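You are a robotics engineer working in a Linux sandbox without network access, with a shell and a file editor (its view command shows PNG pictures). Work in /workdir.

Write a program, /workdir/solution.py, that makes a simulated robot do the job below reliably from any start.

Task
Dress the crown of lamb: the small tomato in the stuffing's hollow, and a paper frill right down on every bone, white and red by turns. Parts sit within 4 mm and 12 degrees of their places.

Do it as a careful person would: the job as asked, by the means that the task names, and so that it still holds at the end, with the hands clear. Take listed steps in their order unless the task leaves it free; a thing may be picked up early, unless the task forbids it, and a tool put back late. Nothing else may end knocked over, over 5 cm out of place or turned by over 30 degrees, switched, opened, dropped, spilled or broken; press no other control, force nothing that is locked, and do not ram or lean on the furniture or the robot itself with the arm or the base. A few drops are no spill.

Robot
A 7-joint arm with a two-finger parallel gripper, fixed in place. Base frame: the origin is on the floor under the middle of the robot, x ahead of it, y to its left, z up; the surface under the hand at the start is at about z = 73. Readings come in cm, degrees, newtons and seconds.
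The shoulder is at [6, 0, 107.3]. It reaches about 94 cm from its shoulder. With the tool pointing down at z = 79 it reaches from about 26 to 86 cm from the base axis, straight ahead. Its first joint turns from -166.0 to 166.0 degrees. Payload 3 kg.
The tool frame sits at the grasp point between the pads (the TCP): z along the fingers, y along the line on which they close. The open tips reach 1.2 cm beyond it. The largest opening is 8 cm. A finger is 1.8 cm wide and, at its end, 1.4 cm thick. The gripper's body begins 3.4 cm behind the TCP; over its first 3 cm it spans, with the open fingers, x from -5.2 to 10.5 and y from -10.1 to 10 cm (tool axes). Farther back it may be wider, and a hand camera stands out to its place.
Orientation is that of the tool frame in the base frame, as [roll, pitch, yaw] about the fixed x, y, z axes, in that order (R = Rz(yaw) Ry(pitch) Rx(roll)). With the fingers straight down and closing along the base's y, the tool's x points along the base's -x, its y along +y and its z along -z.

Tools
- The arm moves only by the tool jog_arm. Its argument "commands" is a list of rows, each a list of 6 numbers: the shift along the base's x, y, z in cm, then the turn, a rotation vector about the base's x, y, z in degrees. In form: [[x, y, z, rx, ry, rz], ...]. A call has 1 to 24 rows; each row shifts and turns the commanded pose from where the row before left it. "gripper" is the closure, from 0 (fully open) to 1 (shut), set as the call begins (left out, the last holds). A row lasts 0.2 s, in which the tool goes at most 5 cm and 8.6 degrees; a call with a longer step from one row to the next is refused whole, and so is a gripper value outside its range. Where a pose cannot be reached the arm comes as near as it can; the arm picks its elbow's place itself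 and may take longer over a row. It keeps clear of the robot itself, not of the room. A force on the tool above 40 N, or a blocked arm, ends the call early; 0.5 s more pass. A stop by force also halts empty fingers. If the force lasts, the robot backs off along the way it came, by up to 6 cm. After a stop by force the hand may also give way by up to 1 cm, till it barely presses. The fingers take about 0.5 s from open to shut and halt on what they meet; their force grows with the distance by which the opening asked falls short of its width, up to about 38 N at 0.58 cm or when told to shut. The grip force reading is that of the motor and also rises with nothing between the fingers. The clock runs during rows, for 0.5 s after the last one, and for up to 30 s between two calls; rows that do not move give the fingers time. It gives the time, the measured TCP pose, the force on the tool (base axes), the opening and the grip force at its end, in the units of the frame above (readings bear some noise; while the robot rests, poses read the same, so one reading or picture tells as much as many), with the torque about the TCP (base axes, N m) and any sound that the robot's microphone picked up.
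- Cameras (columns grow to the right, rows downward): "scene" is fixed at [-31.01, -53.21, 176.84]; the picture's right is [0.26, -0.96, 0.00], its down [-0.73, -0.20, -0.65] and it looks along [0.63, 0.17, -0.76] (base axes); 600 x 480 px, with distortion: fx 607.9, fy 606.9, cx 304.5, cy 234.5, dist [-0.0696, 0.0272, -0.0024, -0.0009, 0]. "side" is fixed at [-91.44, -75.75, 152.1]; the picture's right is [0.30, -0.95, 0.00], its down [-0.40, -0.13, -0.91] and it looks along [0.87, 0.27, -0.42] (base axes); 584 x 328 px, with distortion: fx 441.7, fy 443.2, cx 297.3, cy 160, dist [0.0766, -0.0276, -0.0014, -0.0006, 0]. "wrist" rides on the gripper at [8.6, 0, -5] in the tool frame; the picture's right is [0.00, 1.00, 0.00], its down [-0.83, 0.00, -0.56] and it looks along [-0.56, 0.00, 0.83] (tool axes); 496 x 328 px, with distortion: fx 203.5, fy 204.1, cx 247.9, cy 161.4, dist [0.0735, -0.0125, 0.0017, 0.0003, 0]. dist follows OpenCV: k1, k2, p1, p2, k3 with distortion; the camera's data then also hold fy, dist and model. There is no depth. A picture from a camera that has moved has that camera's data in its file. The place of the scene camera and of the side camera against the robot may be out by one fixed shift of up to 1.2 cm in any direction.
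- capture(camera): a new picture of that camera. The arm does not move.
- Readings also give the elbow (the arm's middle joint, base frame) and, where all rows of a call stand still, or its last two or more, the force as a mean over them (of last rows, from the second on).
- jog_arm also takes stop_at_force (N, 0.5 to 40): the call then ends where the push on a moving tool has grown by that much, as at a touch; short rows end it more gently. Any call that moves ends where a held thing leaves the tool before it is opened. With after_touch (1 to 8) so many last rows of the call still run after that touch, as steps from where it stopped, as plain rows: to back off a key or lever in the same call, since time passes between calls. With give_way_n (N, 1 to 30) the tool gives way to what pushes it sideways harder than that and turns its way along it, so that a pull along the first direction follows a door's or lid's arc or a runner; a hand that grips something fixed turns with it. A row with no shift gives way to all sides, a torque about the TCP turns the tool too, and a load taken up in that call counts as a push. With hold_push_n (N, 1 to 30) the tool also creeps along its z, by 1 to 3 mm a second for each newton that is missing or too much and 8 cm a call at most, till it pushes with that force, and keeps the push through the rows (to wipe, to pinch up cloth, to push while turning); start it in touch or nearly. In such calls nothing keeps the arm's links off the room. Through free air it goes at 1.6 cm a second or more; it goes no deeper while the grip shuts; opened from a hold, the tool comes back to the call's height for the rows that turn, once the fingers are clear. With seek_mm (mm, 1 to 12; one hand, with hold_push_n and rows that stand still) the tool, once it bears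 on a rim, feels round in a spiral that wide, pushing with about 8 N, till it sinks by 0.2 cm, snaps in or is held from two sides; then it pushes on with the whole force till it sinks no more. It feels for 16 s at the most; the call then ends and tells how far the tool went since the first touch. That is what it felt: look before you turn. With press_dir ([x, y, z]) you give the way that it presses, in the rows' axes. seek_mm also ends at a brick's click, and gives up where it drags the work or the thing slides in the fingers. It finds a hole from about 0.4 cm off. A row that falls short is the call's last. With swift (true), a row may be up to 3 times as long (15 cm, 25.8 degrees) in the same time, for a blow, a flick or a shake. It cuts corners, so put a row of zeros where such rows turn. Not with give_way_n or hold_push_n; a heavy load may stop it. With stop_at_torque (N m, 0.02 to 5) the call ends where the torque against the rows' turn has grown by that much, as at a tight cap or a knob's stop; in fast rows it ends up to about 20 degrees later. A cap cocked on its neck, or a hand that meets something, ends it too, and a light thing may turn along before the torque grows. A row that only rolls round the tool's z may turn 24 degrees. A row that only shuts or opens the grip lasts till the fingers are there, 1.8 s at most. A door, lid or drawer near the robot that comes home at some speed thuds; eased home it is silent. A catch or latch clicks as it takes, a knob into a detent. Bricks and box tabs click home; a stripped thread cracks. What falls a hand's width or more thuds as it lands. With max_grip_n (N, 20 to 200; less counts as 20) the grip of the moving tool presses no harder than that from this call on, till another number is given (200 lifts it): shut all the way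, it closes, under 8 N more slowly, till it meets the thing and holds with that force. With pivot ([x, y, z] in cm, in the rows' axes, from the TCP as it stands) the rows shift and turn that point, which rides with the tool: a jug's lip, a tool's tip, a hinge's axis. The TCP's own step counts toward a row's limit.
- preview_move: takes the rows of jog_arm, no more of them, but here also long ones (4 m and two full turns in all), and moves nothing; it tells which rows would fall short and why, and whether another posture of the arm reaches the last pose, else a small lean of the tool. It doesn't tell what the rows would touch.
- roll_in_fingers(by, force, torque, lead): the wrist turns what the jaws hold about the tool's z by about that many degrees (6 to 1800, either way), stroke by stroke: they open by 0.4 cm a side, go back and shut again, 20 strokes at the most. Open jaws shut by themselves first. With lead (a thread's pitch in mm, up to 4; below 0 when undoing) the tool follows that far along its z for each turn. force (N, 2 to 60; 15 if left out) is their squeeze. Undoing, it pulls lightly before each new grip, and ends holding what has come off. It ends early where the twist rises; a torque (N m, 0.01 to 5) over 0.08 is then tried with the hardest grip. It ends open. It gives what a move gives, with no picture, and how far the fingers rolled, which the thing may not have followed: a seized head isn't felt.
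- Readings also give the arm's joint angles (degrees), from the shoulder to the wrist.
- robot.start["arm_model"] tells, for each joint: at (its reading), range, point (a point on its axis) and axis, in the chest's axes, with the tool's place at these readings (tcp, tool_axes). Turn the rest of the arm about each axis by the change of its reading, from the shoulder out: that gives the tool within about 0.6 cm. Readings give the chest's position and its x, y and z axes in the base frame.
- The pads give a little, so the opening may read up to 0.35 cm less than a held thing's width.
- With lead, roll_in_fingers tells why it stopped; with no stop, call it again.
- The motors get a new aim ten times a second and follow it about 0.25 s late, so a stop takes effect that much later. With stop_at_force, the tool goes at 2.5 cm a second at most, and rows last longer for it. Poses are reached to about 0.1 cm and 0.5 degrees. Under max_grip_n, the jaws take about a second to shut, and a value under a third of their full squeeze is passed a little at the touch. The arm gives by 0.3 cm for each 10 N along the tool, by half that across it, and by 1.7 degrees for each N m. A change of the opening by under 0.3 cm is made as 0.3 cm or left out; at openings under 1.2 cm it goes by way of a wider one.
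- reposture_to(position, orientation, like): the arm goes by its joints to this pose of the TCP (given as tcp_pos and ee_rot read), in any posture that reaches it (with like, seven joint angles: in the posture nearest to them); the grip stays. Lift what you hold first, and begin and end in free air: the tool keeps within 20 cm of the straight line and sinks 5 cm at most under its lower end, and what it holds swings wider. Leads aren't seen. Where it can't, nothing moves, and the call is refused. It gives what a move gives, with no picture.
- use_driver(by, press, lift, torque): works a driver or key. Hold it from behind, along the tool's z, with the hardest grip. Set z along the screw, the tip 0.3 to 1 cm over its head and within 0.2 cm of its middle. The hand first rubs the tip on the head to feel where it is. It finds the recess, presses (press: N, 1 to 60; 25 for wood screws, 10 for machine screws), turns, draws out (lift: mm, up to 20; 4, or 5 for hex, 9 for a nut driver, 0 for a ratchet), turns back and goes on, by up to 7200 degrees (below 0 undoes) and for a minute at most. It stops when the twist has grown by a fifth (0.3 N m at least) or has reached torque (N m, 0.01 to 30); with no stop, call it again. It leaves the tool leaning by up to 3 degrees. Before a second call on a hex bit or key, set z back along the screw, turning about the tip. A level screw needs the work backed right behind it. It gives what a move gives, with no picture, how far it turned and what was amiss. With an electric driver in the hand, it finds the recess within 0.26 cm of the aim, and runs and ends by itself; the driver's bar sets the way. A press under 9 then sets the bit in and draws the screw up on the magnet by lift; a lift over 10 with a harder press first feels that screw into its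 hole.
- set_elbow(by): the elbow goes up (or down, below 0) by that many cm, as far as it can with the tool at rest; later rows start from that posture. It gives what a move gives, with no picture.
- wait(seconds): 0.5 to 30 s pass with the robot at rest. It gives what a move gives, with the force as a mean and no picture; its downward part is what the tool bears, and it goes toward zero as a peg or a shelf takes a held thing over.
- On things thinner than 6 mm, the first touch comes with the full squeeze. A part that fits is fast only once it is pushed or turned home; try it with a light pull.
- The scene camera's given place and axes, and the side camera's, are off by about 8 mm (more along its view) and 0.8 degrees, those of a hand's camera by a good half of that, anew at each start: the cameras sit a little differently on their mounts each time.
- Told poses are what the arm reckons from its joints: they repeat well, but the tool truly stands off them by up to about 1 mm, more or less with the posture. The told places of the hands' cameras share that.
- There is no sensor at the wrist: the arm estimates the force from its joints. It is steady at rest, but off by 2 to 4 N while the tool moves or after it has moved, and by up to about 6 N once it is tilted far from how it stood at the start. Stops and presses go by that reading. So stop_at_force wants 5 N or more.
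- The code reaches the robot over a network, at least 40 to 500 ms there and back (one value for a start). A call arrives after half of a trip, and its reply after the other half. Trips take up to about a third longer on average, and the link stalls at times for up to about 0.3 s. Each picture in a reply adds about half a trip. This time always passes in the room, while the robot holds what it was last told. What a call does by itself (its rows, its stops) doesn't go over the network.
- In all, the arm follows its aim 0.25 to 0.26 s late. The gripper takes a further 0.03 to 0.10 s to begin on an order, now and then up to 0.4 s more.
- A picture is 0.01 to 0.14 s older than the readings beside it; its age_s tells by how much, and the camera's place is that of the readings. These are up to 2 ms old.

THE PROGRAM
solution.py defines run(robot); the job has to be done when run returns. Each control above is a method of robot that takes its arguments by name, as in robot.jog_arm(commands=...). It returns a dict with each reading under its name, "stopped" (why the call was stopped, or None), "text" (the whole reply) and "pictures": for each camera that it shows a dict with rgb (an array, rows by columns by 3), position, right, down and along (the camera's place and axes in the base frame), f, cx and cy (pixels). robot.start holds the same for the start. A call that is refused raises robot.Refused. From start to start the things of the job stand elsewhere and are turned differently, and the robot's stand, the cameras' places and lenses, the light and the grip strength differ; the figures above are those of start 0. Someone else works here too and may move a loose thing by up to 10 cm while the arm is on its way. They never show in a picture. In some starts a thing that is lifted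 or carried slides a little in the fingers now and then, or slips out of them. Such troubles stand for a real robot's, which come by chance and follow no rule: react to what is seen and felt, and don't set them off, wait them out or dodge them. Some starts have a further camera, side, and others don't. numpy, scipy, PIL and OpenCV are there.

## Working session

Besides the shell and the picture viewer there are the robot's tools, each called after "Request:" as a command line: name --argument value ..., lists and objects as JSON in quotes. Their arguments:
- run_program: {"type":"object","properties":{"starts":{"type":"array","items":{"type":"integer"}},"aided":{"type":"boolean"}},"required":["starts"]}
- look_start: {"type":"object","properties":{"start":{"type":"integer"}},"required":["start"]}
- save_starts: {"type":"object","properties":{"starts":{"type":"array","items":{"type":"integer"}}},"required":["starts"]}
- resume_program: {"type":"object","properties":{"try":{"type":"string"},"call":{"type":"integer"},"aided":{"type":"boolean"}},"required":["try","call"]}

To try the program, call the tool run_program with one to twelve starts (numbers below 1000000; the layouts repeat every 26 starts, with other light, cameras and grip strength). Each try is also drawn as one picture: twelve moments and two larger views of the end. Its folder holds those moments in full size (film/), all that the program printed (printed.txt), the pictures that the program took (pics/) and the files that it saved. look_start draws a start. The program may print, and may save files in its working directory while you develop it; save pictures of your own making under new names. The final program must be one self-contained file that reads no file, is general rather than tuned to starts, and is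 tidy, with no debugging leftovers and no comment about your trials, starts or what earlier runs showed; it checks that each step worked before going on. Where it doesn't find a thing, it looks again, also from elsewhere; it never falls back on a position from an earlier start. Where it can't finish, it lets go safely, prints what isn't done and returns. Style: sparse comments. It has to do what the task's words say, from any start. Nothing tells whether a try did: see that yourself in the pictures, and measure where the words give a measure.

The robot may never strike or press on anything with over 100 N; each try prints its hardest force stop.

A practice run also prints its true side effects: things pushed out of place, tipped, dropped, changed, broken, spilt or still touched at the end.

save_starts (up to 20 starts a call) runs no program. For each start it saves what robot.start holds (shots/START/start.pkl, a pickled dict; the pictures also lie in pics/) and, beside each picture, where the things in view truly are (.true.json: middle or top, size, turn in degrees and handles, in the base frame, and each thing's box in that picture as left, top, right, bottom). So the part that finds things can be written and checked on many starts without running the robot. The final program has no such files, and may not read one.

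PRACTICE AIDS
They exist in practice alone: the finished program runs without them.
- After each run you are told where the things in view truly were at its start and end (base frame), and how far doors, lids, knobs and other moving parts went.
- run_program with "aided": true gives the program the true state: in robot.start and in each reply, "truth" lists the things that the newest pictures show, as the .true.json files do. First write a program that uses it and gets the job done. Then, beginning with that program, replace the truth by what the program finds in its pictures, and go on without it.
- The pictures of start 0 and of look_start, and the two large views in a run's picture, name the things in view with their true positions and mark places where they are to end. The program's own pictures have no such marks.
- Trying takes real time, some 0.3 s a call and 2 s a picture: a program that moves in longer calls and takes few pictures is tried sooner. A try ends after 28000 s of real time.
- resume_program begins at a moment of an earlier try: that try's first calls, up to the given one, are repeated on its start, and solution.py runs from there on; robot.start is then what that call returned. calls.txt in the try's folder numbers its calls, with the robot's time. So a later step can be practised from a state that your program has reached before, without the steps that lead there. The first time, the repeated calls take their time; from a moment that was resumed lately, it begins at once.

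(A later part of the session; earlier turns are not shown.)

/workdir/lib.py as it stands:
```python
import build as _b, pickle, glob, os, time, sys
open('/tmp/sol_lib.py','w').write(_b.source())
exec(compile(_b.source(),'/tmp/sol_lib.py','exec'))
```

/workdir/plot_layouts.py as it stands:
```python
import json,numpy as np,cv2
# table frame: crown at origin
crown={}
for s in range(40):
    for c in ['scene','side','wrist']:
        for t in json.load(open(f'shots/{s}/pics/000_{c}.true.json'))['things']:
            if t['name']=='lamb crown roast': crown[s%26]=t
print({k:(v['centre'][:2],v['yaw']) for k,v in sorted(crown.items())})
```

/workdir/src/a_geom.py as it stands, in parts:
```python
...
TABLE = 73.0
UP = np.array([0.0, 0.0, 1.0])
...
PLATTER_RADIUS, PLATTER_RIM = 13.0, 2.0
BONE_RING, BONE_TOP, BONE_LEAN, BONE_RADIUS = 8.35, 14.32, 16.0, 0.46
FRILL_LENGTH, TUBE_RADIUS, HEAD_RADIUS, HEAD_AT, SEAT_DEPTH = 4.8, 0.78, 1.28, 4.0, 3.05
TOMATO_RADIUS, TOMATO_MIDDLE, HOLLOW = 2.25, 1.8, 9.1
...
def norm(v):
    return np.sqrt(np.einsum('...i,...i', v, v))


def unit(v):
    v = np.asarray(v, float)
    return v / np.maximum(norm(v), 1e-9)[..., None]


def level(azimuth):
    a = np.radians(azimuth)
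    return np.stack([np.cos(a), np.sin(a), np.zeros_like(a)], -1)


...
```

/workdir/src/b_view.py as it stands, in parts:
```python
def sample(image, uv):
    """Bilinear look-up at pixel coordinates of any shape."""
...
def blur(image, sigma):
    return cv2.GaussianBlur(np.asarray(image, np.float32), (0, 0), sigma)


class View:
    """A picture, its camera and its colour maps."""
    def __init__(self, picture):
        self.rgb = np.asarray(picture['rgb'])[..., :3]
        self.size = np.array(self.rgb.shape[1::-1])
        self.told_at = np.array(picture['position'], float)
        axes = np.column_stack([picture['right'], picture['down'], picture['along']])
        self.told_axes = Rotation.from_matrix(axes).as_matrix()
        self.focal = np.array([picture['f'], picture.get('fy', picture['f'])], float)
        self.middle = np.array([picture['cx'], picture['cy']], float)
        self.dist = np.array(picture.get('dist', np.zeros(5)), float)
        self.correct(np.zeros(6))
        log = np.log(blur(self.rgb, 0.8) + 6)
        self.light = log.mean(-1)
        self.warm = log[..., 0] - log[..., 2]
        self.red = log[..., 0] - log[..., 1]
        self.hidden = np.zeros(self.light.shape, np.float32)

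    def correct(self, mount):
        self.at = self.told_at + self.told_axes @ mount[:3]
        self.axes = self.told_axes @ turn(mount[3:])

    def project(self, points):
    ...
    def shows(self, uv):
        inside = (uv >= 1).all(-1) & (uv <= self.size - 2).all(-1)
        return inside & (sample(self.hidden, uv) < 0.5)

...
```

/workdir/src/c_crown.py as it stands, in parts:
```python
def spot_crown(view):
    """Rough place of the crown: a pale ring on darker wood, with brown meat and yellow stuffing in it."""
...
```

View /workdir/v/a.png

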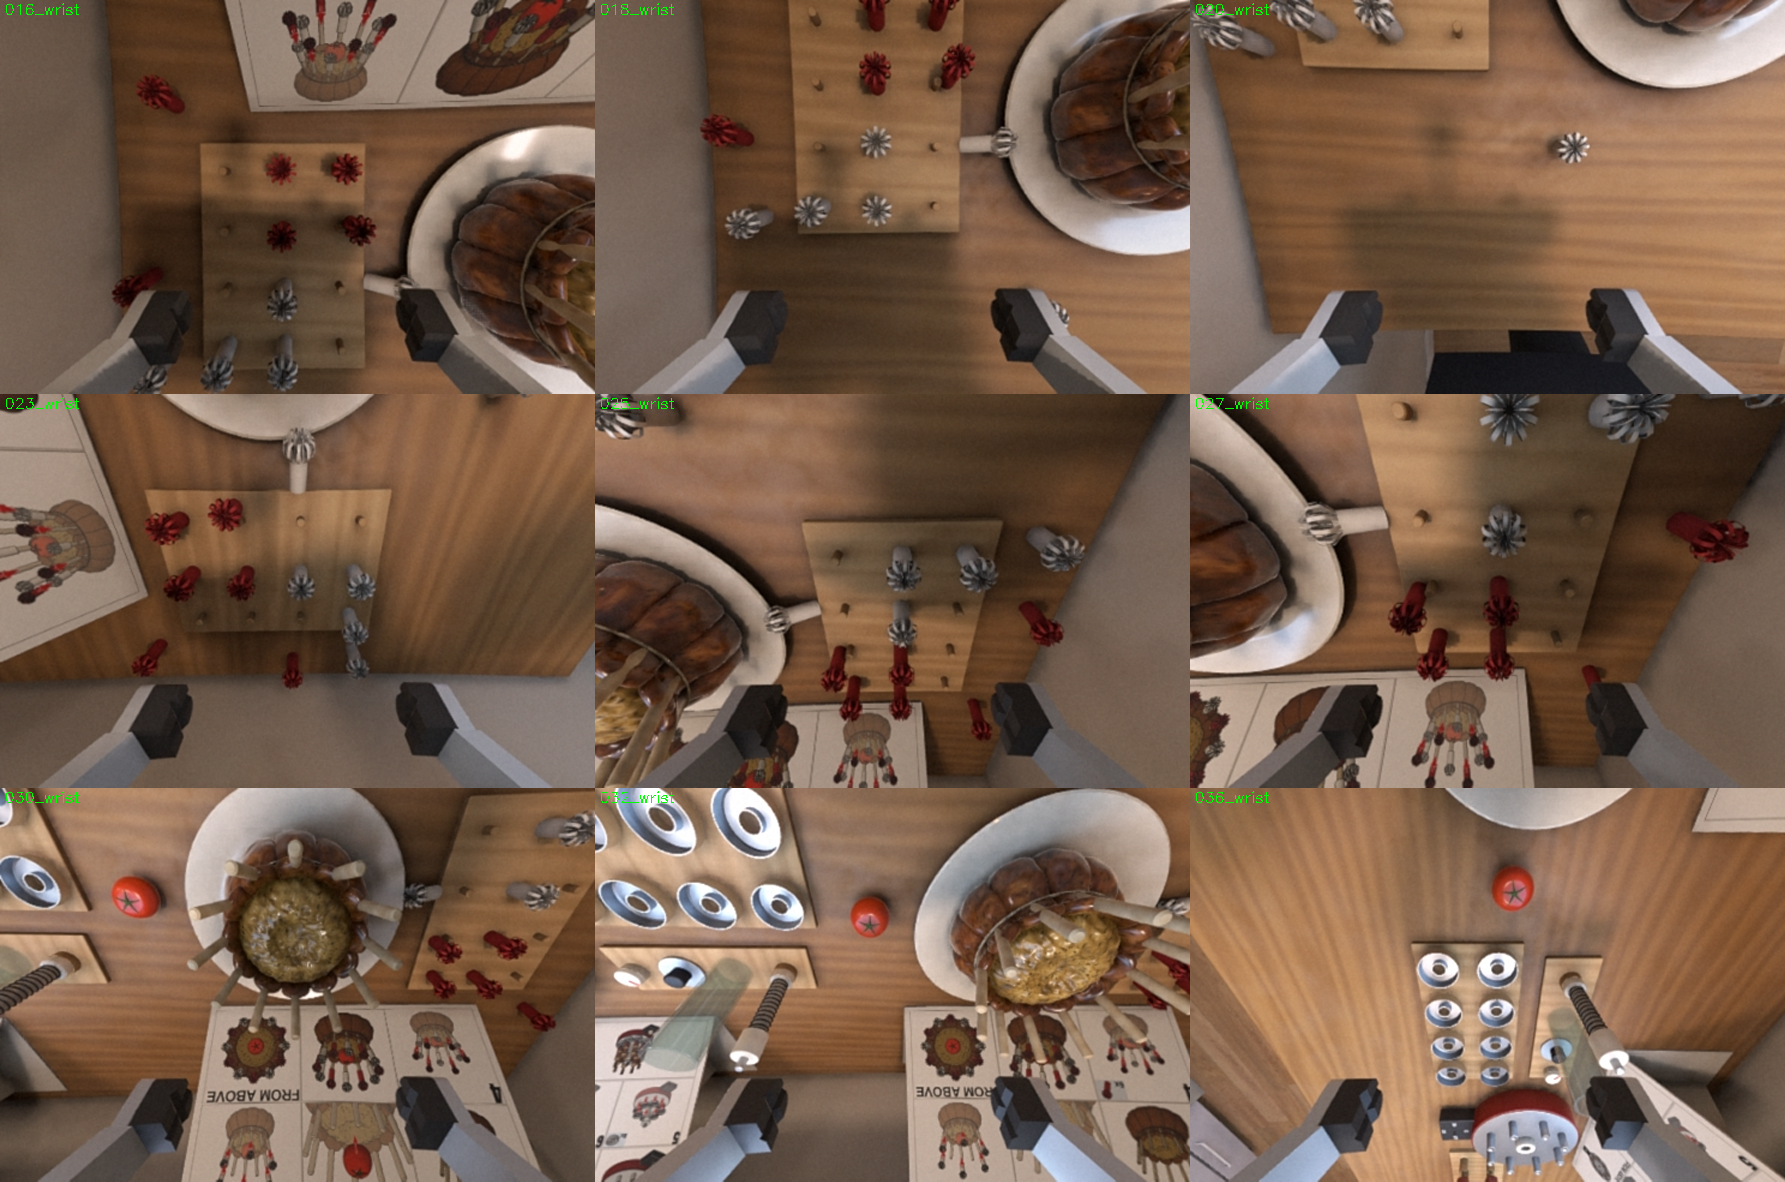

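Request:
run_program --starts '[14,16,17,18,19,20,21,38]' --aided true

```text
start 14: the program ran to its end; ended at 48 s after 33 calls; force stops 0; side effects: none; picture: runs/012_start14/film.png
truly, at the start (base frame, cm): paper frill middle [52.3, 37.3, 76.4], turned 88.0 degrees; paper frill middle [63.9, 36.9, 76.4], turned 88.0 degrees; paper frill middle [49.4, 31.5, 76.4], turned 165.0 degrees; paper frill middle [63.7, 31.3, 76.4], turned 88.0 degrees; paper frill middle [53.1, 23.7, 76.4], turned 19.0 degrees; paper frill middle [63.5, 25.7, 76.4], turned 88.0 degrees; paper frill middle [65.5, 45.0, 75.4], turned 71.0 degrees; paper frill middle [79.0, 39.3, 75.4], turned 124.0 degrees; paper frill middle [57.9, 31.5, 76.4], turned 88.0 degrees; paper frill middle [69.5, 31.0, 76.4], turned 88.0 degrees; paper frill middle [57.7, 25.9, 76.4], turned 88.0 degrees; paper frill middle [69.2, 25.4, 76.4], turned 88.0 degrees; small tomato middle [63.3, -13.2, 74.8], turned 115.0 degrees; frill board middle [60.8, 31.4, 74.3], turned -92.0 degrees; lamb crown roast middle [64.5, 7.0, 80.5], turned -90.0 degrees; serving platter middle [64.5, 7.0, 74.0], turned 90.0 degrees
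truly, at the end (base frame, cm): paper frill middle [52.3, 37.3, 76.4], turned 88.0 degrees; paper frill middle [63.9, 36.9, 76.4], turned 88.0 degrees; paper frill middle [49.4, 31.5, 76.4], turned 165.0 degrees; paper frill middle [63.7, 31.3, 76.4], turned 88.0 degrees; paper frill middle [53.1, 23.7, 76.4], turned 19.0 degrees; paper frill middle [63.5, 25.7, 76.4], turned 88.0 degrees; paper frill middle [65.5, 45.0, 75.4], turned 71.0 degrees; paper frill middle [79.0, 39.3, 75.4], turned 124.0 degrees; paper frill middle [57.9, 31.5, 76.4], turned 88.0 degrees; paper frill middle [69.5, 31.0, 76.4], turned 88.0 degrees; paper frill middle [57.7, 25.9, 76.4], turned 88.0 degrees; paper frill middle [69.2, 25.4, 76.4], turned 88.0 degrees; small tomato middle [63.3, -13.2, 74.8], turned 115.0 degrees; lamb crown roast middle [64.5, 7.0, 80.5], turned -90.0 degrees; serving platter middle [64.5, 7.0, 74.0], turned 90.0 degrees; frill board middle [60.8, 31.4, 74.3], turned -92.0 degrees

start 16: the program ran to its end; ended at 46 s after 29 calls; force stops 0; side effects: none; picture: runs/012_start16/film.png
truly, at the start (base frame, cm): paper frill middle [53.5, 22.2, 76.4], turned 88.0 degrees; paper frill middle [70.1, 28.9, 75.4], turned 67.0 degrees; paper frill middle [53.3, 16.6, 76.4], turned 88.0 degrees; paper frill middle [64.9, 16.3, 76.4], turned 88.0 degrees; paper frill middle [53.1, 11.0, 76.4], turned 88.0 degrees; paper frill middle [64.7, 10.7, 76.4], turned 88.0 degrees; paper frill middle [59.3, 30.6, 75.4], turned -13.0 degrees; paper frill middle [77.6, 27.8, 75.4], turned -3.0 degrees; paper frill middle [59.1, 16.4, 76.4], turned 88.0 degrees; paper frill middle [70.7, 16.1, 76.4], turned 88.0 degrees; paper frill middle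 [57.9, 9.0, 76.4], turned 118.0 degrees; paper frill middle [70.5, 10.5, 76.4], turned 88.0 degrees; small tomato middle [55.9, -27.6, 74.8], turned 57.0 degrees; lamb crown roast middle [64.5, -8.0, 80.5], turned -90.0 degrees; serving platter middle [64.5, -8.0, 74.0], turned 90.0 degrees; drip cup middle [53.7, -36.1, 74.8], turned 90.0 degrees
truly, at the end (base frame, cm): paper frill middle [53.5, 22.2, 76.4], turned 88.0 degrees; paper frill middle [70.1, 28.9, 75.4], turned 67.0 degrees; paper frill middle [53.3, 16.6, 76.4], turned 88.0 degrees; paper frill middle [64.9, 16.3, 76.4], turned 88.0 degrees; paper frill middle [53.1, 11.0, 76.4], turned 88.0 degrees; paper frill middle [64.7, 10.7, 76.4], turned 88.0 degrees; paper frill middle [59.3, 30.6, 75.4], turned -13.0 degrees; paper frill middle [77.6, 27.8, 75.4], turned -3.0 degrees; paper frill middle [59.1, 16.4, 76.4], turned 88.0 degrees; paper frill middle [70.7, 16.1, 76.4], turned 88.0 degrees; paper frill middle [57.9, 9.0, 76.4], turned 118.0 degrees; paper frill middle [70.5, 10.5, 76.4], turned 88.0 degrees; small tomato middle [55.9, -27.6, 74.8], turned 57.0 degrees; lamb crown roast middle [64.5, -8.0, 80.5], turned -90.0 degrees; serving platter middle [64.5, -8.0, 74.0], turned 90.0 degrees; drip cup middle [53.7, -36.1, 74.8], turned 90.0 degrees

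start 17: the program ran to its end; ended at 43 s after 31 calls; force stops 0; side effects: none; picture: runs/012_start17/film.png
truly, at the start (base frame, cm): paper frill middle [28.2, 61.1, 76.4], turned 135.0 degrees; paper frill middle [36.3, 69.3, 76.4], turned 135.0 degrees; paper frill middle [31.2, 34.9, 75.4], turned 82.0 degrees; paper frill middle [40.3, 65.4, 76.4], turned 135.0 degrees; paper frill middle [36.1, 53.2, 76.4], turned 135.0 degrees; paper frill middle [44.3, 61.5, 76.4], turned 135.0 degrees; paper frill middle [32.2, 65.2, 76.4], turned 135.0 degrees; paper frill middle [41.6, 80.5, 75.4], turned 93.0 degrees; paper frill middle [36.2, 61.3, 76.4], turned 135.0 degrees; paper frill middle [46.5, 75.7, 75.4], turned -16.0 degrees; paper frill middle [40.2, 57.3, 76.4], turned 135.0 degrees; paper frill middle [48.4, 65.6, 76.4], turned 135.0 degrees; small tomato middle [65.0, 27.5, 74.8], turned 154.0 degrees; lamb crown roast middle [58.3, 47.0, 80.5], turned -45.0 degrees; frill board middle [38.3, 63.3, 74.3], turned -45.0 degrees; serving platter middle [58.3, 47.0, 74.0], turned 135.0 degrees
truly, at the end (base frame, cm): paper frill middle [28.2, 61.1, 76.4], turned 135.0 degrees; paper frill middle [36.3, 69.3, 76.4], turned 135.0 degrees; paper frill middle [31.2, 34.9, 75.4], turned 82.0 degrees; paper frill middle [40.3, 65.4, 76.4], turned 135.0 degrees; paper frill middle [36.1, 53.2, 76.4], turned 135.0 degrees; paper frill middle [44.3, 61.5, 76.4], turned 135.0 degrees; paper frill middle [32.2, 65.2, 76.4], turned 135.0 degrees; paper frill middle [41.6, 80.5, 75.4], turned 93.0 degrees; paper frill middle [36.2, 61.3, 76.4], turned 135.0 degrees; paper frill middle [46.5, 75.7, 75.4], turned -16.0 degrees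; paper frill middle [40.2, 57.3, 76.4], turned 135.0 degrees; paper frill middle [48.4, 65.6, 76.4], turned 135.0 degrees; small tomato middle [65.0, 27.5, 74.8], turned 154.0 degrees; lamb crown roast middle [58.3, 47.0, 80.5], turned -45.0 degrees; serving platter middle [58.3, 47.0, 74.0], turned 135.0 degrees; drip cup middle [70.6, 19.5, 74.8], turned 135.0 degrees

start 18: the program ran to its end; ended at 52 s after 32 calls; force stops 0; side effects: none; picture: runs/012_start18/film.png
truly, at the start (base frame, cm): paper frill middle [61.8, -15.7, 76.4], turned 45.0 degrees; paper frill middle [70.0, -23.9, 76.4], turned 45.0 degrees; paper frill middle [51.1, -12.6, 75.4], turned -172.0 degrees; paper frill middle [66.0, -27.9, 76.4], turned 45.0 degrees; paper frill middle [48.9, -21.6, 75.4], turned -148.0 degrees; paper frill middle [62.1, -31.8, 76.4], turned 45.0 degrees; paper frill middle [64.0, -18.9, 76.4], turned 132.0 degrees; paper frill middle [67.9, -13.1, 75.4], turned -127.0 degrees; paper frill middle [61.9, -23.8, 76.4], turned 45.0 degrees; paper frill middle [70.1, -32.0, 76.4], turned 45.0 degrees; paper frill middle [58.0, -27.7, 76.4], turned 45.0 degrees; paper frill middle [66.2, -35.9, 76.4], turned 45.0 degrees; small tomato middle [21.5, -40.0, 74.8], turned -63.0 degrees; lamb crown roast middle [47.0, -44.2, 80.5], turned -135.0 degrees; serving platter middle [47.0, -44.2, 74.0], turned 45.0 degrees; frill board middle [64.0, -25.8, 74.3], turned -135.0 degrees
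truly, at the end (base frame, cm): paper frill middle [61.8, -15.7, 76.4], turned 45.0 degrees; paper frill middle [70.0, -23.9, 76.4], turned 45.0 degrees; paper frill middle [51.1, -12.6, 75.4], turned -172.0 degrees; paper frill middle [66.0, -27.9, 76.4], turned 45.0 degrees; paper frill middle [48.9, -21.6, 75.4], turned -148.0 degrees; paper frill middle [62.1, -31.8, 76.4], turned 45.0 degrees; paper frill middle [64.0, -18.9, 76.4], turned 132.0 degrees; paper frill middle [67.9, -13.1, 75.4], turned -127.0 degrees; paper frill middle [61.9, -23.8, 76.4], turned 45.0 degrees; paper frill middle [70.1, -32.0, 76.4], turned 45.0 degrees; paper frill middle [58.0, -27.7, 76.4], turned 45.0 degrees; paper frill middle [66.2, -35.9, 76.4], turned 45.0 degrees; small tomato middle [21.5, -40.0, 74.8], turned -63.0 degrees; lamb crown roast middle [47.0, -44.2, 80.5], turned -135.0 degrees; serving platter middle [47.0, -44.2, 74.0], turned 45.0 degrees; drip cup middle [19.5, -56.4, 74.8], turned 45.0 degrees

start 19: the program ran to its end; ended at 45 s after 32 calls; force stops 0; side effects: none; picture: runs/012_start19/film.png
truly, at the start (base frame, cm): paper frill middle [21.4, 61.8, 76.4], turned 138.0 degrees; paper frill middle [29.2, 70.3, 76.4], turned 138.0 degrees; paper frill middle [25.5, 58.0, 76.4], turned 138.0 degrees; paper frill middle [33.3, 66.6, 76.4], turned 138.0 degrees; paper frill middle [23.8, 37.9, 75.4], turned 104.0 degrees; paper frill middle [37.5, 62.8, 76.4], turned 138.0 degrees; paper frill middle [25.3, 66.1, 76.4], turned 138.0 degrees; paper frill middle [42.2, 79.4, 75.4], turned 146.0 degrees; paper frill middle [29.4, 62.3, 76.4], turned 138.0 degrees; paper frill middle [37.2, 70.9, 76.4], turned 138.0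 degrees; paper frill middle [33.6, 58.5, 76.4], turned 138.0 degrees; paper frill middle [41.4, 67.1, 76.4], turned 138.0 degrees; small tomato middle [52.4, 23.6, 74.8], turned 153.0 degrees; frill board middle [31.4, 64.4, 74.3], turned -42.0 degrees
truly, at the end (base frame, cm): paper frill middle [21.4, 61.8, 76.4], turned 138.0 degrees; paper frill middle [29.2, 70.3, 76.4], turned 138.0 degrees; paper frill middle [25.5, 58.0, 76.4], turned 138.0 degrees; paper frill middle [33.3, 66.6, 76.4], turned 138.0 degrees; paper frill middle [23.8, 37.9, 75.4], turned 104.0 degrees; paper frill middle [37.5, 62.8, 76.4], turned 138.0 degrees; paper frill middle [25.3, 66.1, 76.4], turned 138.0 degrees; paper frill middle [42.2, 79.4, 75.4], turned 146.0 degrees; paper frill middle [29.4, 62.3, 76.4], turned 138.0 degrees; paper frill middle [37.2, 70.9, 76.4], turned 138.0 degrees; paper frill middle [33.6, 58.5, 76.4], turned 138.0 degrees; paper frill middle [41.4, 67.1, 76.4], turned 138.0 degrees; small tomato middle [52.4, 23.6, 74.8], turned 153.0 degrees; lamb crown roast middle [51.3, 47.0, 80.5], turned -45.0 degrees; serving platter middle [51.3, 47.0, 74.0], turned 135.0 degrees; drip cup middle [63.5, 19.5, 74.8], turned 135.0 degrees

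start 20: the program ran to its end; ended at 59 s after 34 calls; force stops 0; side effects: none; picture: runs/012_start20/film.png
truly, at the start (base frame, cm): paper frill middle [24.8, 46.8, 75.4], turned 40.0 degrees; paper frill middle [36.4, 67.1, 76.4], turned 136.0 degrees; paper frill middle [32.4, 54.8, 76.4], turned 136.0 degrees; paper frill middle [40.4, 63.2, 76.4], turned 136.0 degrees; paper frill middle [37.0, 36.8, 75.4], turned -75.0 degrees; paper frill middle [43.3, 59.0, 76.4], turned 76.0 degrees; paper frill middle [19.2, 60.1, 75.4], turned 132.0 degrees; paper frill middle [26.5, 66.3, 75.4], turned -169.0 degrees; paper frill middle [36.4, 59.0, 76.4], turned 136.0 degrees; paper frill middle [44.4, 67.4, 76.4], turned 136.0 degrees; paper frill middle [40.5, 55.2, 76.4], turned 136.0 degrees; paper frill middle [48.5, 63.5, 76.4], turned 136.0 degrees; small tomato middle [71.9, 32.3, 74.8], turned 153.0 degrees
truly, at the end (base frame, cm): paper frill middle [24.8, 46.8, 75.4], turned 40.0 degrees; paper frill middle [36.4, 67.1, 76.4], turned 136.0 degrees; paper frill middle [32.4, 54.8, 76.4], turned 136.0 degrees; paper frill middle [40.4, 63.2, 76.4], turned 136.0 degrees; paper frill middle [37.0, 36.8, 75.4], turned -75.0 degrees; paper frill middle [43.3, 59.0, 76.4], turned 76.0 degrees; paper frill middle [19.2, 60.1, 75.4], turned 132.0 degrees; paper frill middle [26.5, 66.3, 75.4], turned -169.0 degrees; paper frill middle [36.4, 59.0, 76.4], turned 136.0 degrees; paper frill middle [44.4, 67.4, 76.4], turned 136.0 degrees; paper frill middle [40.5, 55.2, 76.4], turned 136.0 degrees; paper frill middle [48.5, 63.5, 76.4], turned 136.0 degrees; small tomato middle [71.9, 32.3, 74.8], turned 153.0 degrees; lamb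 crown roast middle [54.8, 43.5, 80.5], turned -45.0 degrees; serving platter middle [54.8, 43.5, 74.0], turned 135.0 degrees; drip cup middle [67.0, 16.0, 74.8], turned 135.0 degrees

start 21: the program ran to its end; ended at 48 s after 33 calls; force stops 0; side effects: none; picture: runs/012_start21/film.png
truly, at the start (base frame, cm): paper frill middle [54.8, 32.6, 76.4], turned 90.0 degrees; paper frill middle [65.0, 32.9, 76.4], turned 174.0 degrees; paper frill middle [54.8, 27.0, 76.4], turned 90.0 degrees; paper frill middle [66.4, 27.0, 76.4], turned 90.0 degrees; paper frill middle [37.9, 15.5, 75.4], turned 24.0 degrees; paper frill middle [66.4, 21.4, 76.4], turned 90.0 degrees; paper frill middle [60.6, 32.6, 76.4], turned 90.0 degrees; paper frill middle [85.4, 34.1, 75.4], turned -162.0 degrees; paper frill middle [60.6, 27.0, 76.4], turned 90.0 degrees; paper frill middle [72.2, 27.0, 76.4], turned 90.0 degrees; paper frill middle [60.6, 21.4, 76.4], turned 90.0 degrees; paper frill middle [72.2, 21.4, 76.4], turned 90.0 degrees; small tomato middle [46.1, -4.9, 74.8], turned -15.0 degrees; drip cup middle [53.7, -26.1, 74.8], turned 90.0 degrees; drip cup middle [53.7, -33.2, 74.8], turned 90.0 degrees; drip cup middle [61.3, -26.1, 74.8], turned 90.0 degrees
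truly, at the end (base frame, cm): paper frill middle [54.8, 32.6, 76.4], turned 90.0 degrees; paper frill middle [65.0, 32.9, 76.4], turned 174.0 degrees; paper frill middle [54.8, 27.0, 76.4], turned 90.0 degrees; paper frill middle [66.4, 27.0, 76.4], turned 90.0 degrees; paper frill middle [37.9, 15.5, 75.4], turned 24.0 degrees; paper frill middle [66.4, 21.4, 76.4], turned 90.0 degrees; paper frill middle [60.6, 32.6, 76.4], turned 90.0 degrees; paper frill middle [85.4, 34.1, 75.4], turned -162.0 degrees; paper frill middle [60.6, 27.0, 76.4], turned 90.0 degrees; paper frill middle [72.2, 27.0, 76.4], turned 90.0 degrees; paper frill middle [60.6, 21.4, 76.4], turned 90.0 degrees; paper frill middle [72.2, 21.4, 76.4], turned 90.0 degrees; small tomato middle [46.1, -4.9, 74.8], turned -15.0 degrees; lamb crown roast middle [64.5, 2.0, 80.5], turned -90.0 degrees; serving platter middle [64.5, 2.0, 74.0], turned 90.0 degrees; drip cup middle [53.7, -26.1, 74.8], turned 90.0 degrees

start 38: the program ran to its end; ended at 49 s after 33 calls; force stops 0; side effects: none; picture: runs/012_start38/film.png
truly, at the start (base frame, cm): paper frill middle [54.0, 36.7, 76.4], turned 107.0 degrees; paper frill middle [65.0, 40.2, 76.4], turned 107.0 degrees; paper frill middle [35.5, 20.7, 75.4], turned -30.0 degrees; paper frill middle [66.7, 34.8, 76.4], turned 107.0 degrees; paper frill middle [57.3, 26.1, 76.4], turned 107.0 degrees; paper frill middle [68.4, 29.5, 76.4], turned 107.0 degrees; paper frill middle [59.5, 38.5, 76.4], turned 107.0 degrees; paper frill middle [75.0, 47.4, 74.1], turned -119.0 degrees; paper frill middle [61.2, 33.1, 76.4], turned 107.0 degrees; paper frill middle [72.2, 36.6, 76.4], turned 107.0 degrees; paper frill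 middle [65.3, 23.2, 74.1], turned -138.0 degrees; paper frill middle [73.9, 31.2, 76.4], turned 107.0 degrees; small tomato middle [51.5, -11.6, 74.8], turned 83.0 degrees; drip cup middle [53.7, -21.1, 74.8], turned 90.0 degrees; drip cup middle [53.7, -28.2, 74.8], turned 90.0 degrees; drip cup middle [61.3, -21.1, 74.8], turned 90.0 degrees
truly, at the end (base frame, cm): paper frill middle [54.0, 36.7, 76.4], turned 107.0 degrees; paper frill middle [65.0, 40.2, 76.4], turned 107.0 degrees; paper frill middle [35.5, 20.7, 75.4], turned -30.0 degrees; paper frill middle [66.7, 34.8, 76.4], turned 107.0 degrees; paper frill middle [57.3, 26.1, 76.4], turned 107.0 degrees; paper frill middle [68.4, 29.5, 76.4], turned 107.0 degrees; paper frill middle [59.5, 38.5, 76.4], turned 107.0 degrees; paper frill middle [75.0, 47.4, 74.1], turned -119.0 degrees; paper frill middle [61.2, 33.1, 76.4], turned 107.0 degrees; paper frill middle [72.2, 36.6, 76.4], turned 107.0 degrees; paper frill middle [65.3, 23.2, 74.1], turned -138.0 degrees; paper frill middle [73.9, 31.2, 76.4], turned 107.0 degrees; small tomato middle [51.5, -11.6, 74.8], turned 83.0 degrees; lamb crown roast middle [64.5, 7.0, 80.5], turned -90.0 degrees; serving platter middle [64.5, 7.0, 74.0], turned 90.0 degrees; drip cup middle [53.7, -21.1, 74.8], turned 90.0 degrees
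```

```bash
cd /workdir && mkdir -p old && mv t?.py plot_layouts.py old/ && cat >> src/a_geom.py <<'E'


def hand_boxes(gap):
    """The hand as boxes in the tool frame, each with its lowest and highest corner; the fingers come first."""
    side = gap / 2
    finger = np.array([[[-0.9, side, -0.8], [0.9, side + 1.4, 1.2]],
                       [[-1.0, side + 0.4, -2.0], [1.0, side + 2.1, -0.6]],
                       [[-1.05, side + 1.0, -3.6], [1.05, side + 2.65, -1.6]]])
    other = np.sort(finger * [1, -1, 1], 1)
    body = [[[-2.1, -10.2, -5.5], [2.1, 10.2, -3.4]], [[-3.0, -10.3, -11.0], [3.0, 10.3, -5.0]],
            [[-5.3, -1.6, -8.3], [-2.9, 1.6, -4.5]], [[7.5, -1.3, -8.5], [11.1, 1.3, -5.0]],
            [[3.0, -1.0, -10.0], [8.3, 1.0, -7.0]], [[-4.2, -9.0, -16.0], [4.2, 10.5, -11.0]]]
    return np.concatenate([finger, other, body])


def corners(boxes):
    picks = np.array(list(np.ndindex(2, 2, 2)))
    return boxes[:, picks, np.arange(3)]
E
python3 - <<'E'
import re
p='/workdir/src/b_view.py'
s=open(p).read()
s=s.replace('''        self.hidden = np.zeros(self.light.shape, np.float32)
''','''        self.shade = blur(np.sqrt(self.rgb), 0.7)
        self.hidden = np.zeros(self.light.shape, np.float32)
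''')
s+='''
    def hide(self, shapes, margin):
        """Mark the pixels that convex shapes cover."""
        for shape in shapes:
            hull = cv2.convexHull(np.round(self.project(shape)).astype(np.int32))
            cv2.fillConvexPoly(self.hidden, hull, 1.0)
            cv2.polylines(self.hidden, [hull], True, 1.0, 2 * margin)

    def across(self, points, normals):
        """Pixels of outline points, the outward direction there, and pixels to the cm."""
        uv = self.project(points)
        step = (self.project(points + 0.02 * normals) - uv) / 0.02
        return uv, unit(step), norm(step)


def strongest_edges(view, points, normals, reach):
    """Near each outline point the strongest edge: its pixel, the outward direction and a weight."""
    uv, out, scale = view.across(points, normals)
    steps = np.linspace(-1, 1, 33)
    line = uv[:, None] + (np.maximum(reach * scale, 1.5)[:, None] * steps)[..., None] * out[:, None]
    half = 0.5 * out[:, None]
    strength = norm(sample(view.shade, line + half) - sample(view.shade, line - half))
    best = np.argmax(strength * np.exp(-0.5 * steps ** 2), 1)
    usable = view.shows(line).all(1) & (best > 0) & (best < len(steps) - 1)
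    return line[np.arange(len(uv)), best], out, usable * np.minimum(strength.max(1), 1)


def fit_outline(outline, values, views, reaches, prior, edges=strongest_edges):
    """Adjust values till outline(values, view) lies on the edges; also gives the share of points that agree."""
    for reach in reaches:
        found = [edges(view, *outline(values, view), reach) for view in views]

        def misses(trial):
            places = [outline(trial, view)[0] for view in views]
            return np.concatenate([((view.project(points) - uv) * out).sum(1) * weight
                                   for view, points, (uv, out, weight) in zip(views, places, found)])

        values = least_squares(lambda trial: np.concatenate([misses(trial), prior(trial)]), values,
                               loss='soft_l1' if reach > 0.3 else 'cauchy', f_scale=0.5, max_nfev=8).x
    weights = np.concatenate([weight for _, _, weight in found])
    return values, (weights * (abs(misses(values)) < weights)).mean()
'''
open(p,'w').write(s)
E
cat >> src/c_crown.py <<'E'


class Crown:
    """The roast with its twelve bones, and the platter under it."""

    def __init__(self, values):
        self.values = np.array(values[:5], float)
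        self.middle, self.platter = np.append(values[:2], TABLE), np.append(values[3:5], TABLE)
        self.outward = level(values[2] + 30.0 * np.arange(12))
        lean = np.radians(BONE_LEAN)
        self.axes = np.sin(lean) * self.outward + np.cos(lean) * UP
        self.tips = self.middle + BONE_RING * self.outward + BONE_TOP * UP
        self.seats = self.tips - SEAT_DEPTH * self.axes
        self.hollow = self.middle + (HOLLOW + TOMATO_MIDDLE) * UP

    def bone_outline(self, eye, bones=slice(None)):
        tips, axes = self.tips[bones], self.axes[bones]
        side = unit(np.cross(axes, tips - eye))
        over = np.cross(side, axes)
        points, normals = [], []
        for depth in np.linspace(0.5, 3.5, 6):
            for normal in (side, -side):
                points.append(tips - depth * axes + BONE_RADIUS * normal)
                normals.append(normal)
        for angle in (-0.5, 0, 0.5):
            normals.append(np.cos(angle) * over + np.sin(angle) * side)
            points.append(tips + 0.33 * normals[-1])
        return np.concatenate(points), np.concatenate(normals)

    def outline(self, eye, bones=slice(None)):
        points, normals = self.bone_outline(eye, bones)
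        around = level(np.arange(0.0, 360, 6))
        rim = self.platter + PLATTER_RADIUS * around + PLATTER_RIM * UP
        return np.concatenate([points, rim]), np.concatenate([normals, around])


def find_platter(views, near, reach):
    """Middle of the pale disc, and how well it stands out."""
    around = level(np.arange(0.0, 360, 10))
    for step in (reach / 10, 0.25):
        spots = near + step * np.array([[x, y, 0] for x in range(-10, 11) for y in range(-10, 11)])
        total = count = 0
        for view in views:
            inner, outer = (view.project(spots[:, None] + (PLATTER_RADIUS + shift) * around + PLATTER_RIM * UP)
                            for shift in (-0.4 - step, 0.4 + step))
            seen = view.shows(inner) & view.shows(outer)
            contrast = np.clip((sample(view.warm, outer) - sample(view.warm, inner)) / 0.3, -1, 1)
            total, count = total + (seen * contrast).sum(1), count + seen.sum(1)
        score = total / (count + 6)
        near = spots[np.argmax(score)]
    return near, score.max()


def find_bones(views, platter, bones=slice(None), phases=np.arange(0, 30, 1.5), offset=np.zeros(2)):
    """The turn of the crown at which most edges run along its bones."""
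    def strength(crown):
        total = 0
        for view in views:
            uv, out, scale = view.across(*crown.bone_outline(view.at, bones))
            step = 0.2 * scale[:, None] * out
            change = norm(sample(view.shade, uv + step) - sample(view.shade, uv - step))
            total += (np.minimum(change, 3) * view.shows(uv)).sum()
        return total

    shifts = [np.array([x, y]) for x in (-0.4, 0, 0.4) for y in (-0.4, 0, 0.4)]
    return max((Crown([*(platter[:2] + offset + shift), phase, *platter[:2]]) for phase in phases for shift in shifts),
               key=strength)


def calibrate(views, crown):
    """Fit the crown and the mount of the hand's camera together."""
    def outline(values, view):
        view.correct(values[5:])
        return Crown(values).outline(view.at)

    values, share = fit_outline(outline, np.append(crown.values, np.zeros(6)), views, (0.6, 0.45, 0.3, 0.2, 0.12, 0.12),
                                lambda values: values[5:] / 2)
    for view in views:
        view.correct(values[5:])
    return Crown(values), values[5:], share
E
cat > data.py <<'E'
from lib import *
def logs():
    out={}
    for f in sorted(glob.glob('/workdir/runs/0[01]*/log.pkl')):
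        n=int(f.split('/')[-2][:3])
        if 9<=n<=12: out[int(f.split('start')[1].split('/')[0])]=f
    return dict(sorted(out.items()))
def load(f):
    start,log=pickle.load(open(f,'rb')); V=[]; T={}
    for name,cam,r,last in log:
        for t in r['truth']: T[(t['name'],tuple(t['centre']))]=t
        if cam!='wrist': continue
        v=View(r['pictures'][cam]); v.name=name
        R=Rotation.from_euler('xyz',last['ee_rot'],degrees=True).as_matrix(); v.tool=(np.array(last['tcp_pos']),R)
        v.hide(corners(hand_boxes(last['finger_gap'])[:6])@R.T+last['tcp_pos'],6); V.append(v)
    for t in start['truth']: T[(t['name'],tuple(t['centre']))]=t
    return start,V,list(T.values())
E
cat > t_crown.py <<'E'
from data import *
M={}
for s,f in logs().items():
    start,V,T=load(f); t0=time.time()
    C,sc=spot_crown(View(start['pictures']['scene']))
    P,ps=find_platter(V[:1],C,8); P2,ps2=find_platter(V[:5],P,3)
    cr=find_bones(V[:5],P2); c2,m,share=calibrate(V[:5],cr)
    t=[t for t in T if 'lamb' in t['name']][0]
    M[s]=(c2.values,m)
    print(s,round(ps,2),round(ps2,2),(cr.values[:2]-c2.values[:2]).round(1),(c2.values[:2]-t['centre'][:2]).round(2),(c2.values[3:]-c2.values[:2]).round(2),round((c2.values[2]-t['yaw']+15)%30-15,1),m.round(2),round(share,2),round(time.time()-t0,1))
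pickle.dump(M,open('calib.pkl','wb'))
v=V[2]; im=v.rgb[:,:,::-1].copy(); im[...,1]=np.where(v.hidden>0,im[...,1]//2+100,im[...,1]); im=cv2.resize(im,None,fx=2,fy=2)
for u in v.project(c2.outline(v.at)[0]): cv2.circle(im,tuple(np.round(u*2+.5).astype(int)),1,(0,255,0),-1)
cv2.imwrite('v/a.png',im)
E
```

```text
(no output)
```

```bash
cd /workdir && python3 t_crown.py
```

```text
0 0.71 0.76 [-0.   0.2] [0.11 0.  ] [-0.01 -0.02] 0.3 [-0.06  0.29  0.19 -0.06  0.14 -0.17] 0.78 0.8
1 0.76 0.75 [-0.   0.2] [0.05 0.13] [-0.01  0.01] 0.2 [-0.31  0.12 -0.12  0.08  0.01 -0.19] 0.79 0.7
2 0.76 0.61 [ 0.  -0.1] [-0.47 -0.45] [0.22 0.29] -2.1 [-0.11 -0.29  0.28 -1.21  0.37  0.82] 0.48 0.8
3 0.68 0.67 [-0.1 -0. ] [-0.12  0.14] [-0.06  0.01] 0.2 [-0.03 -0.02  0.48  0.36  0.19  0.03] 0.79 0.7
4 0.74 0.65 [-0.1 -0.1] [0.09 0.12] [-0.    0.02] -0.0 [ 0.1   0.21 -1.02 -0.53  0.5   0.04] 0.77 0.7
5 0.72 0.69 [ 0.1 -0.2] [ 0.06 -0.14] [-0.02  0.  ] 0.2 [ 0.15 -0.25 -0.29 -0.47 -0.08  0.03] 0.74 0.7
6 0.73 0.75 [-0.3  0.3] [0.03 0.13] [-0.    0.01] -0.1 [-0.21  0.18  0.64  0.05  0.02  0.  ] 0.77 0.8
7 0.76 0.73 [0.1 0.1] [-0.09  0.01] [0.01 0.02] -0.1 [-0.49  0.37 -0.17 -0.16  0.14  0.04] 0.79 0.7
8 0.75 0.77 [0.2 0.1] [-0.06  0.03] [ 0.03 -0.02] -0.1 [0.02 0.1  0.53 0.36 0.07 0.31] 0.79 0.7
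9 0.76 0.78 [0.5 0.1] [0.13 0.14] [0.02 0.02] 0.3 [ 0.11 -0.13 -0.71 -0.07  0.03  0.02] 0.8 0.7
10 0.75 0.69 [-0.  -0.1] [0.13 0.02] [ 0.02 -0.04] 0.0 [-0.05  0.47 -0.8  -0.34  0.19 -0.03] 0.75 0.8
11 0.74 0.71 [ 0.4 -0.1] [ 0.23 -0.18] [-0.14  0.08] 0.5 [-0.03 -0.08 -0.28  0.41  0.23  0.07] 0.62 0.8
12 0.76 0.62 [ 0.3 -0.1] [0.31 0.05] [-0.23 -0.06] -0.6 [-0.06 -0.04 -0.19  0.3   0.1   0.52] 0.54 0.8
13 0.73 0.75 [-0.4 -0.2] [-0.17  0.  ] [ 0. -0.] 0.1 [ 0.24  0.24 -0.04 -0.35 -0.09 -0.04] 0.77 0.8
14 0.73 0.6 [ 0.1 -0. ] [0.01 0.17] [0.   0.01] 0.3 [ 0.43  0.02  0.51 -0.05  0.33 -0.11] 0.78 0.8
15 0.74 0.55 [0.  0.1] [-0.07  0.07] [-0.01  0.02] 0.1 [ 0.04 -0.35  0.54  0.27  0.16  0.02] 0.79 0.7
16 0.78 0.68 [ 0.5 -0. ] [0.09 0.1 ] [-0. -0.] -0.0 [ 0.06 -0.32 -0.35  0.27 -0.13 -0.45] 0.81 0.8
17 0.76 0.74 [-0.1 -0. ] [-0.1  -0.12] [-0.02  0.02] -0.4 [ 0.03  0.18 -0.5  -0.31 -0.67  0.23] 0.8 0.7
18 0.74 0.74 [-0.3  0.1] [-0.19 -0.09] [ 0.18 -0.01] -0.3 [-0.19  0.04  0.1  -0.61  0.4   0.52] 0.59 0.8
19 0.76 0.79 [0.  0.1] [ 0.08 -0.04] [ 0.02 -0.02] 0.2 [-0.15  0.14  0.18 -0.06 -0.06  0.2 ] 0.77 0.7
20 0.74 0.75 [-0.1 -0. ] [-0.43 -0.08] [ 0.45 -0.01] -0.5 [ 0.18 -0.2   0.01 -0.79 -0.71  0.26] 0.52 0.8
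21 0.77 0.75 [0.  0.2] [0.07 0.1 ] [ 0.02 -0.02] 0.4 [-0.25  0.2  -0.38  0.37  0.02 -0.06] 0.8 0.7
22 0.73 0.55 [-0.3 -0.1] [-0.13 -0.05] [-0.01  0.01] 0.1 [-0.14 -0.22  1.1  -0.46 -0.22 -0.25] 0.79 0.8
23 0.74 0.44 [0.2 0.1] [-0.18  0.06] [-0.02  0.02] -0.1 [ 0.07 -0.27  0.3   0.61  0.53  0.18] 0.8 0.7
24 0.77 0.76 [-0.3 -0.2] [-0.1  -0.06] [-0.02 -0.02] 0.3 [ 0.01  0.31  0.01 -0.01  0.31 -0.1 ] 0.8 0.7
25 0.72 0.72 [-0.  -0.2] [ 0.09 -0.09] [-0.01  0.01] -0.2 [ 0.    0.02  0.45 -0.47  0.2   0.38] 0.77 0.7
38 0.75 0.48 [0.1 0.2] [-0.11 -0.02] [ 0.   -0.02] 0.3 [-0.49 -0.29  0.84 -0.21 -0.14 -0.61] 0.75 0.8
```

View /workdir/v/a.png

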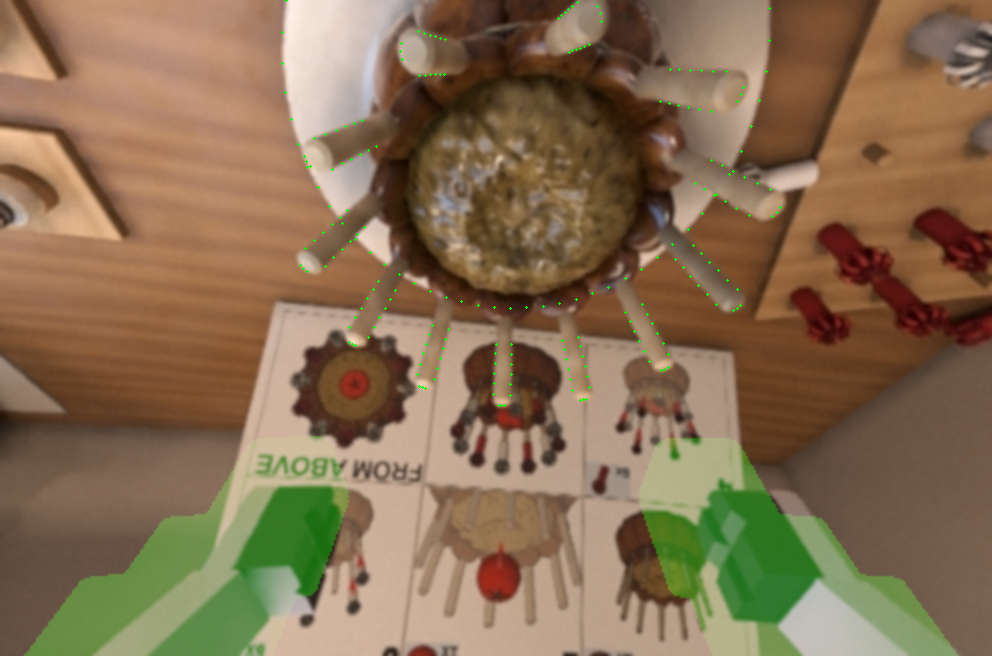

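```bash
cd /workdir && python3 - <<'E'
p='/workdir/src/b_view.py'
s=open(p).read()
i=s.index('def fit_outline')
s=s[:i]+'''def fit_outline(outline, values, views, reaches, prior, edges=strongest_edges):
    """Move values till outline(values, view) lies on the edges; also gives the share of points that agree."""
    for reach in reaches:
        found = [edges(view, *outline(values, view), reach) for view in views]
        weights = np.concatenate([weight for _, _, weight in found])

        def misses(trial):
            parts = [((view.project(outline(trial, view)[0]) - uv) * out).sum(1)
                     for view, (uv, out, _) in zip(views, found)]
            return np.concatenate(parts + [prior(trial)])

        miss = misses(values)
        slope = np.column_stack([(misses(values + nudge) - miss) / 0.01 for nudge in 0.01 * np.eye(len(values))])
        step, trust = np.zeros(len(values)), np.ones(len(miss))
        for spread in np.array([8, 4, 2, 1, 1, 1]) * max(0.6, 3 * reach):
            left = (miss + slope @ step)[:len(weights)]
            trust[:len(weights)] = weights / (1 + (left / spread) ** 2)
            step = -np.linalg.solve(slope.T * trust @ slope + 1e-3 * np.eye(len(values)), slope.T * trust @ miss)
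        values = values + step
    return values, (weights * (abs(left) < 1)).mean()
'''
open(p,'w').write(s)
E
sed -i 's/(0.6, 0.45, 0.3, 0.2, 0.12, 0.12)/(0.6, 0.6, 0.45, 0.45, 0.3, 0.2, 0.12)/' src/c_crown.py; python3 t_crown.py
```

```text
0 0.71 0.76 [-0.   0.2] [0.11 0.  ] [-0.01 -0.03] 0.3 [-0.07  0.29  0.19 -0.07  0.16 -0.19] 0.79 0.5
1 0.76 0.75 [-0.   0.2] [0.05 0.13] [-0.01  0.02] 0.2 [-0.32  0.12 -0.12  0.08  0.02 -0.2 ] 0.79 0.4
2 0.76 0.61 [-0.3 -0.4] [-0.1  -0.07] [-0.02 -0.01] 0.1 [ 0.25  0.17  0.86 -0.51  0.19 -0.38] 0.77 0.4
3 0.68 0.67 [-0.1 -0. ] [-0.12  0.14] [-0.05  0.02] 0.2 [-0.02 -0.02  0.48  0.36  0.18  0.03] 0.78 0.5
4 0.74 0.65 [-0.1 -0.1] [0.09 0.12] [0.   0.03] -0.0 [ 0.11  0.21 -1.01 -0.53  0.49  0.06] 0.78 0.4
5 0.72 0.69 [ 0.1 -0.2] [ 0.06 -0.14] [-0.02 -0.  ] 0.2 [ 0.15 -0.24 -0.28 -0.46 -0.08  0.03] 0.75 0.5
6 0.73 0.75 [-0.3  0.3] [0.04 0.13] [-0.    0.01] -0.1 [-0.23  0.19  0.65  0.07  0.07 -0.04] 0.77 0.5
7 0.76 0.73 [0.1 0.1] [-0.08  0.01] [0.01 0.02] -0.0 [-0.5   0.37 -0.17 -0.15  0.16  0.02] 0.79 0.4
8 0.75 0.77 [0.2 0.1] [-0.06  0.03] [ 0.03 -0.02] -0.1 [0.02 0.1  0.53 0.37 0.07 0.32] 0.78 0.4
9 0.76 0.78 [0.5 0.1] [0.13 0.14] [0.02 0.03] 0.3 [ 0.09 -0.13 -0.71 -0.07  0.06 -0.01] 0.8 0.5
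10 0.75 0.69 [-0.  -0.1] [0.13 0.02] [ 0.02 -0.03] 0.1 [-0.06  0.47 -0.8  -0.33  0.23 -0.05] 0.75 0.4
11 0.74 0.71 [ 0.5 -0.2] [ 0.08 -0.09] [ 0.01 -0.  ] 0.1 [ 0.07 -0.37 -0.33  0.02 -0.    0.34] 0.77 0.5
12 0.76 0.62 [ 0.3 -0.1] [0.29 0.05] [-0.39 -0.08] -0.8 [-0.08  0.19 -0.29  0.84  0.1   0.64] 0.54 0.5
13 0.73 0.75 [-0.5 -0.2] [-0.15  0.02] [-0.02 -0.02] 0.0 [ 0.29  0.26  0.01 -0.29 -0.2   0.04] 0.77 0.4
14 0.73 0.6 [ 0.1 -0. ] [0.01 0.17] [0.01 0.01] 0.3 [ 0.44  0.02  0.51 -0.05  0.3  -0.06] 0.78 0.4
15 0.74 0.55 [0. 0.] [-0.07  0.08] [-0.01  0.02] 0.1 [ 0.04 -0.35  0.55  0.28  0.15  0.04] 0.79 0.5
16 0.78 0.68 [ 0.5 -0. ] [0.09 0.1 ] [-0. -0.] 0.0 [ 0.05 -0.31 -0.35  0.29 -0.1  -0.48] 0.81 0.5
17 0.76 0.74 [-0.1 -0. ] [-0.1  -0.12] [-0.02  0.02] -0.3 [ 0.03  0.19 -0.5  -0.31 -0.65  0.21] 0.8 0.4
18 0.74 0.74 [-0.5  0.1] [-0.   -0.13] [-0.02  0.01] 0.0 [ 0.09  0.24  0.3  -0.24  0.08  0.01] 0.77 0.5
19 0.76 0.79 [0.  0.1] [ 0.07 -0.04] [ 0.01 -0.02] 0.2 [-0.15  0.13  0.18 -0.06 -0.05  0.19] 0.77 0.5
20 0.74 0.75 [-0.5 -0. ] [-0.08 -0.09] [ 0.05 -0.03] 0.1 [-0.33  0.29  0.25  0.01  0.14  0.04] 0.77 0.4
21 0.77 0.75 [0.  0.2] [0.07 0.1 ] [ 0.02 -0.02] 0.4 [-0.25  0.19 -0.38  0.37  0.04 -0.06] 0.8 0.4
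22 0.73 0.55 [-0.3 -0.1] [-0.13 -0.05] [-0.01  0.01] 0.1 [-0.14 -0.22  1.1  -0.46 -0.23 -0.25] 0.79 0.4
23 0.74 0.44 [0.2 0.1] [-0.18  0.06] [-0.02  0.02] -0.1 [ 0.07 -0.27  0.31  0.62  0.54  0.18] 0.8 0.4
24 0.77 0.76 [-0.3 -0.2] [-0.1  -0.06] [-0.02 -0.02] 0.3 [ 0.01  0.32  0.01  0.01  0.3  -0.1 ] 0.8 0.4
25 0.72 0.72 [-0.  -0.2] [ 0.09 -0.09] [-0.01  0.01] -0.2 [-0.    0.02  0.45 -0.48  0.22  0.39] 0.77 0.4
38 0.75 0.48 [0.1 0.2] [-0.11 -0.01] [ 0.   -0.03] 0.2 [-0.53 -0.29  0.89 -0.17 -0.08 -0.6 ] 0.76 0.5
```

```bash
cd /workdir && python3 - <<'E'
p='/workdir/src/c_crown.py'
s=open(p).read()
i=s.index('def calibrate')
s=s[:i]+'''def calibrate(views, platter):
    """Fit the crown and the mount of the hand's camera together, beginning with the platter's rim."""
    def outline(values, view, bones=slice(None)):
        view.correct(values[5:])
        return Crown(values).outline(view.at, bones)

    def prior(values):
        return values[5:] * 1.5

    values = np.concatenate([platter[:2], [0], platter[:2], np.zeros(6)])
    values, _ = fit_outline(lambda values, view: outline(values, view, slice(0)), values, views, (1, 0.7, 0.4, 0.3), prior)
    for view in views:
        view.correct(values[5:])
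    values[:5] = find_bones(views, np.append(values[3:5], TABLE)).values
    values, share = fit_outline(outline, values, views, (0.45, 0.3, 0.3, 0.2, 0.12), prior)
    for view in views:
        view.correct(values[5:])
    return Crown(values), values[5:], share
'''
open(p,'w').write(s)
E
sed -i 's/cr=find_bones(V\[:5\],P2); c2,m,share=calibrate(V\[:5\],cr)/c2,m,share=calibrate(V[:5],P2); cr=c2/' t_crown.py; python3 t_crown.py | awk '{print $1,$(NF-1),$NF}' | xargs
```

```text
0 0.78 0.5 1 0.79 0.4 2 0.77 0.4 3 0.79 0.5 4 0.77 0.4 5 0.75 0.5 6 0.77 0.5 7 0.79 0.4 8 0.79 0.5 9 0.8 0.5 10 0.75 0.5 11 0.77 0.5 12 0.78 0.5 13 0.78 0.4 14 0.78 0.5 15 0.79 0.5 16 0.81 0.5 17 0.8 0.4 18 0.77 0.5 19 0.77 0.5 20 0.76 0.5 21 0.8 0.5 22 0.79 0.5 23 0.81 0.5 24 0.8 0.5 25 0.77 0.5 38 0.76 0.5
```

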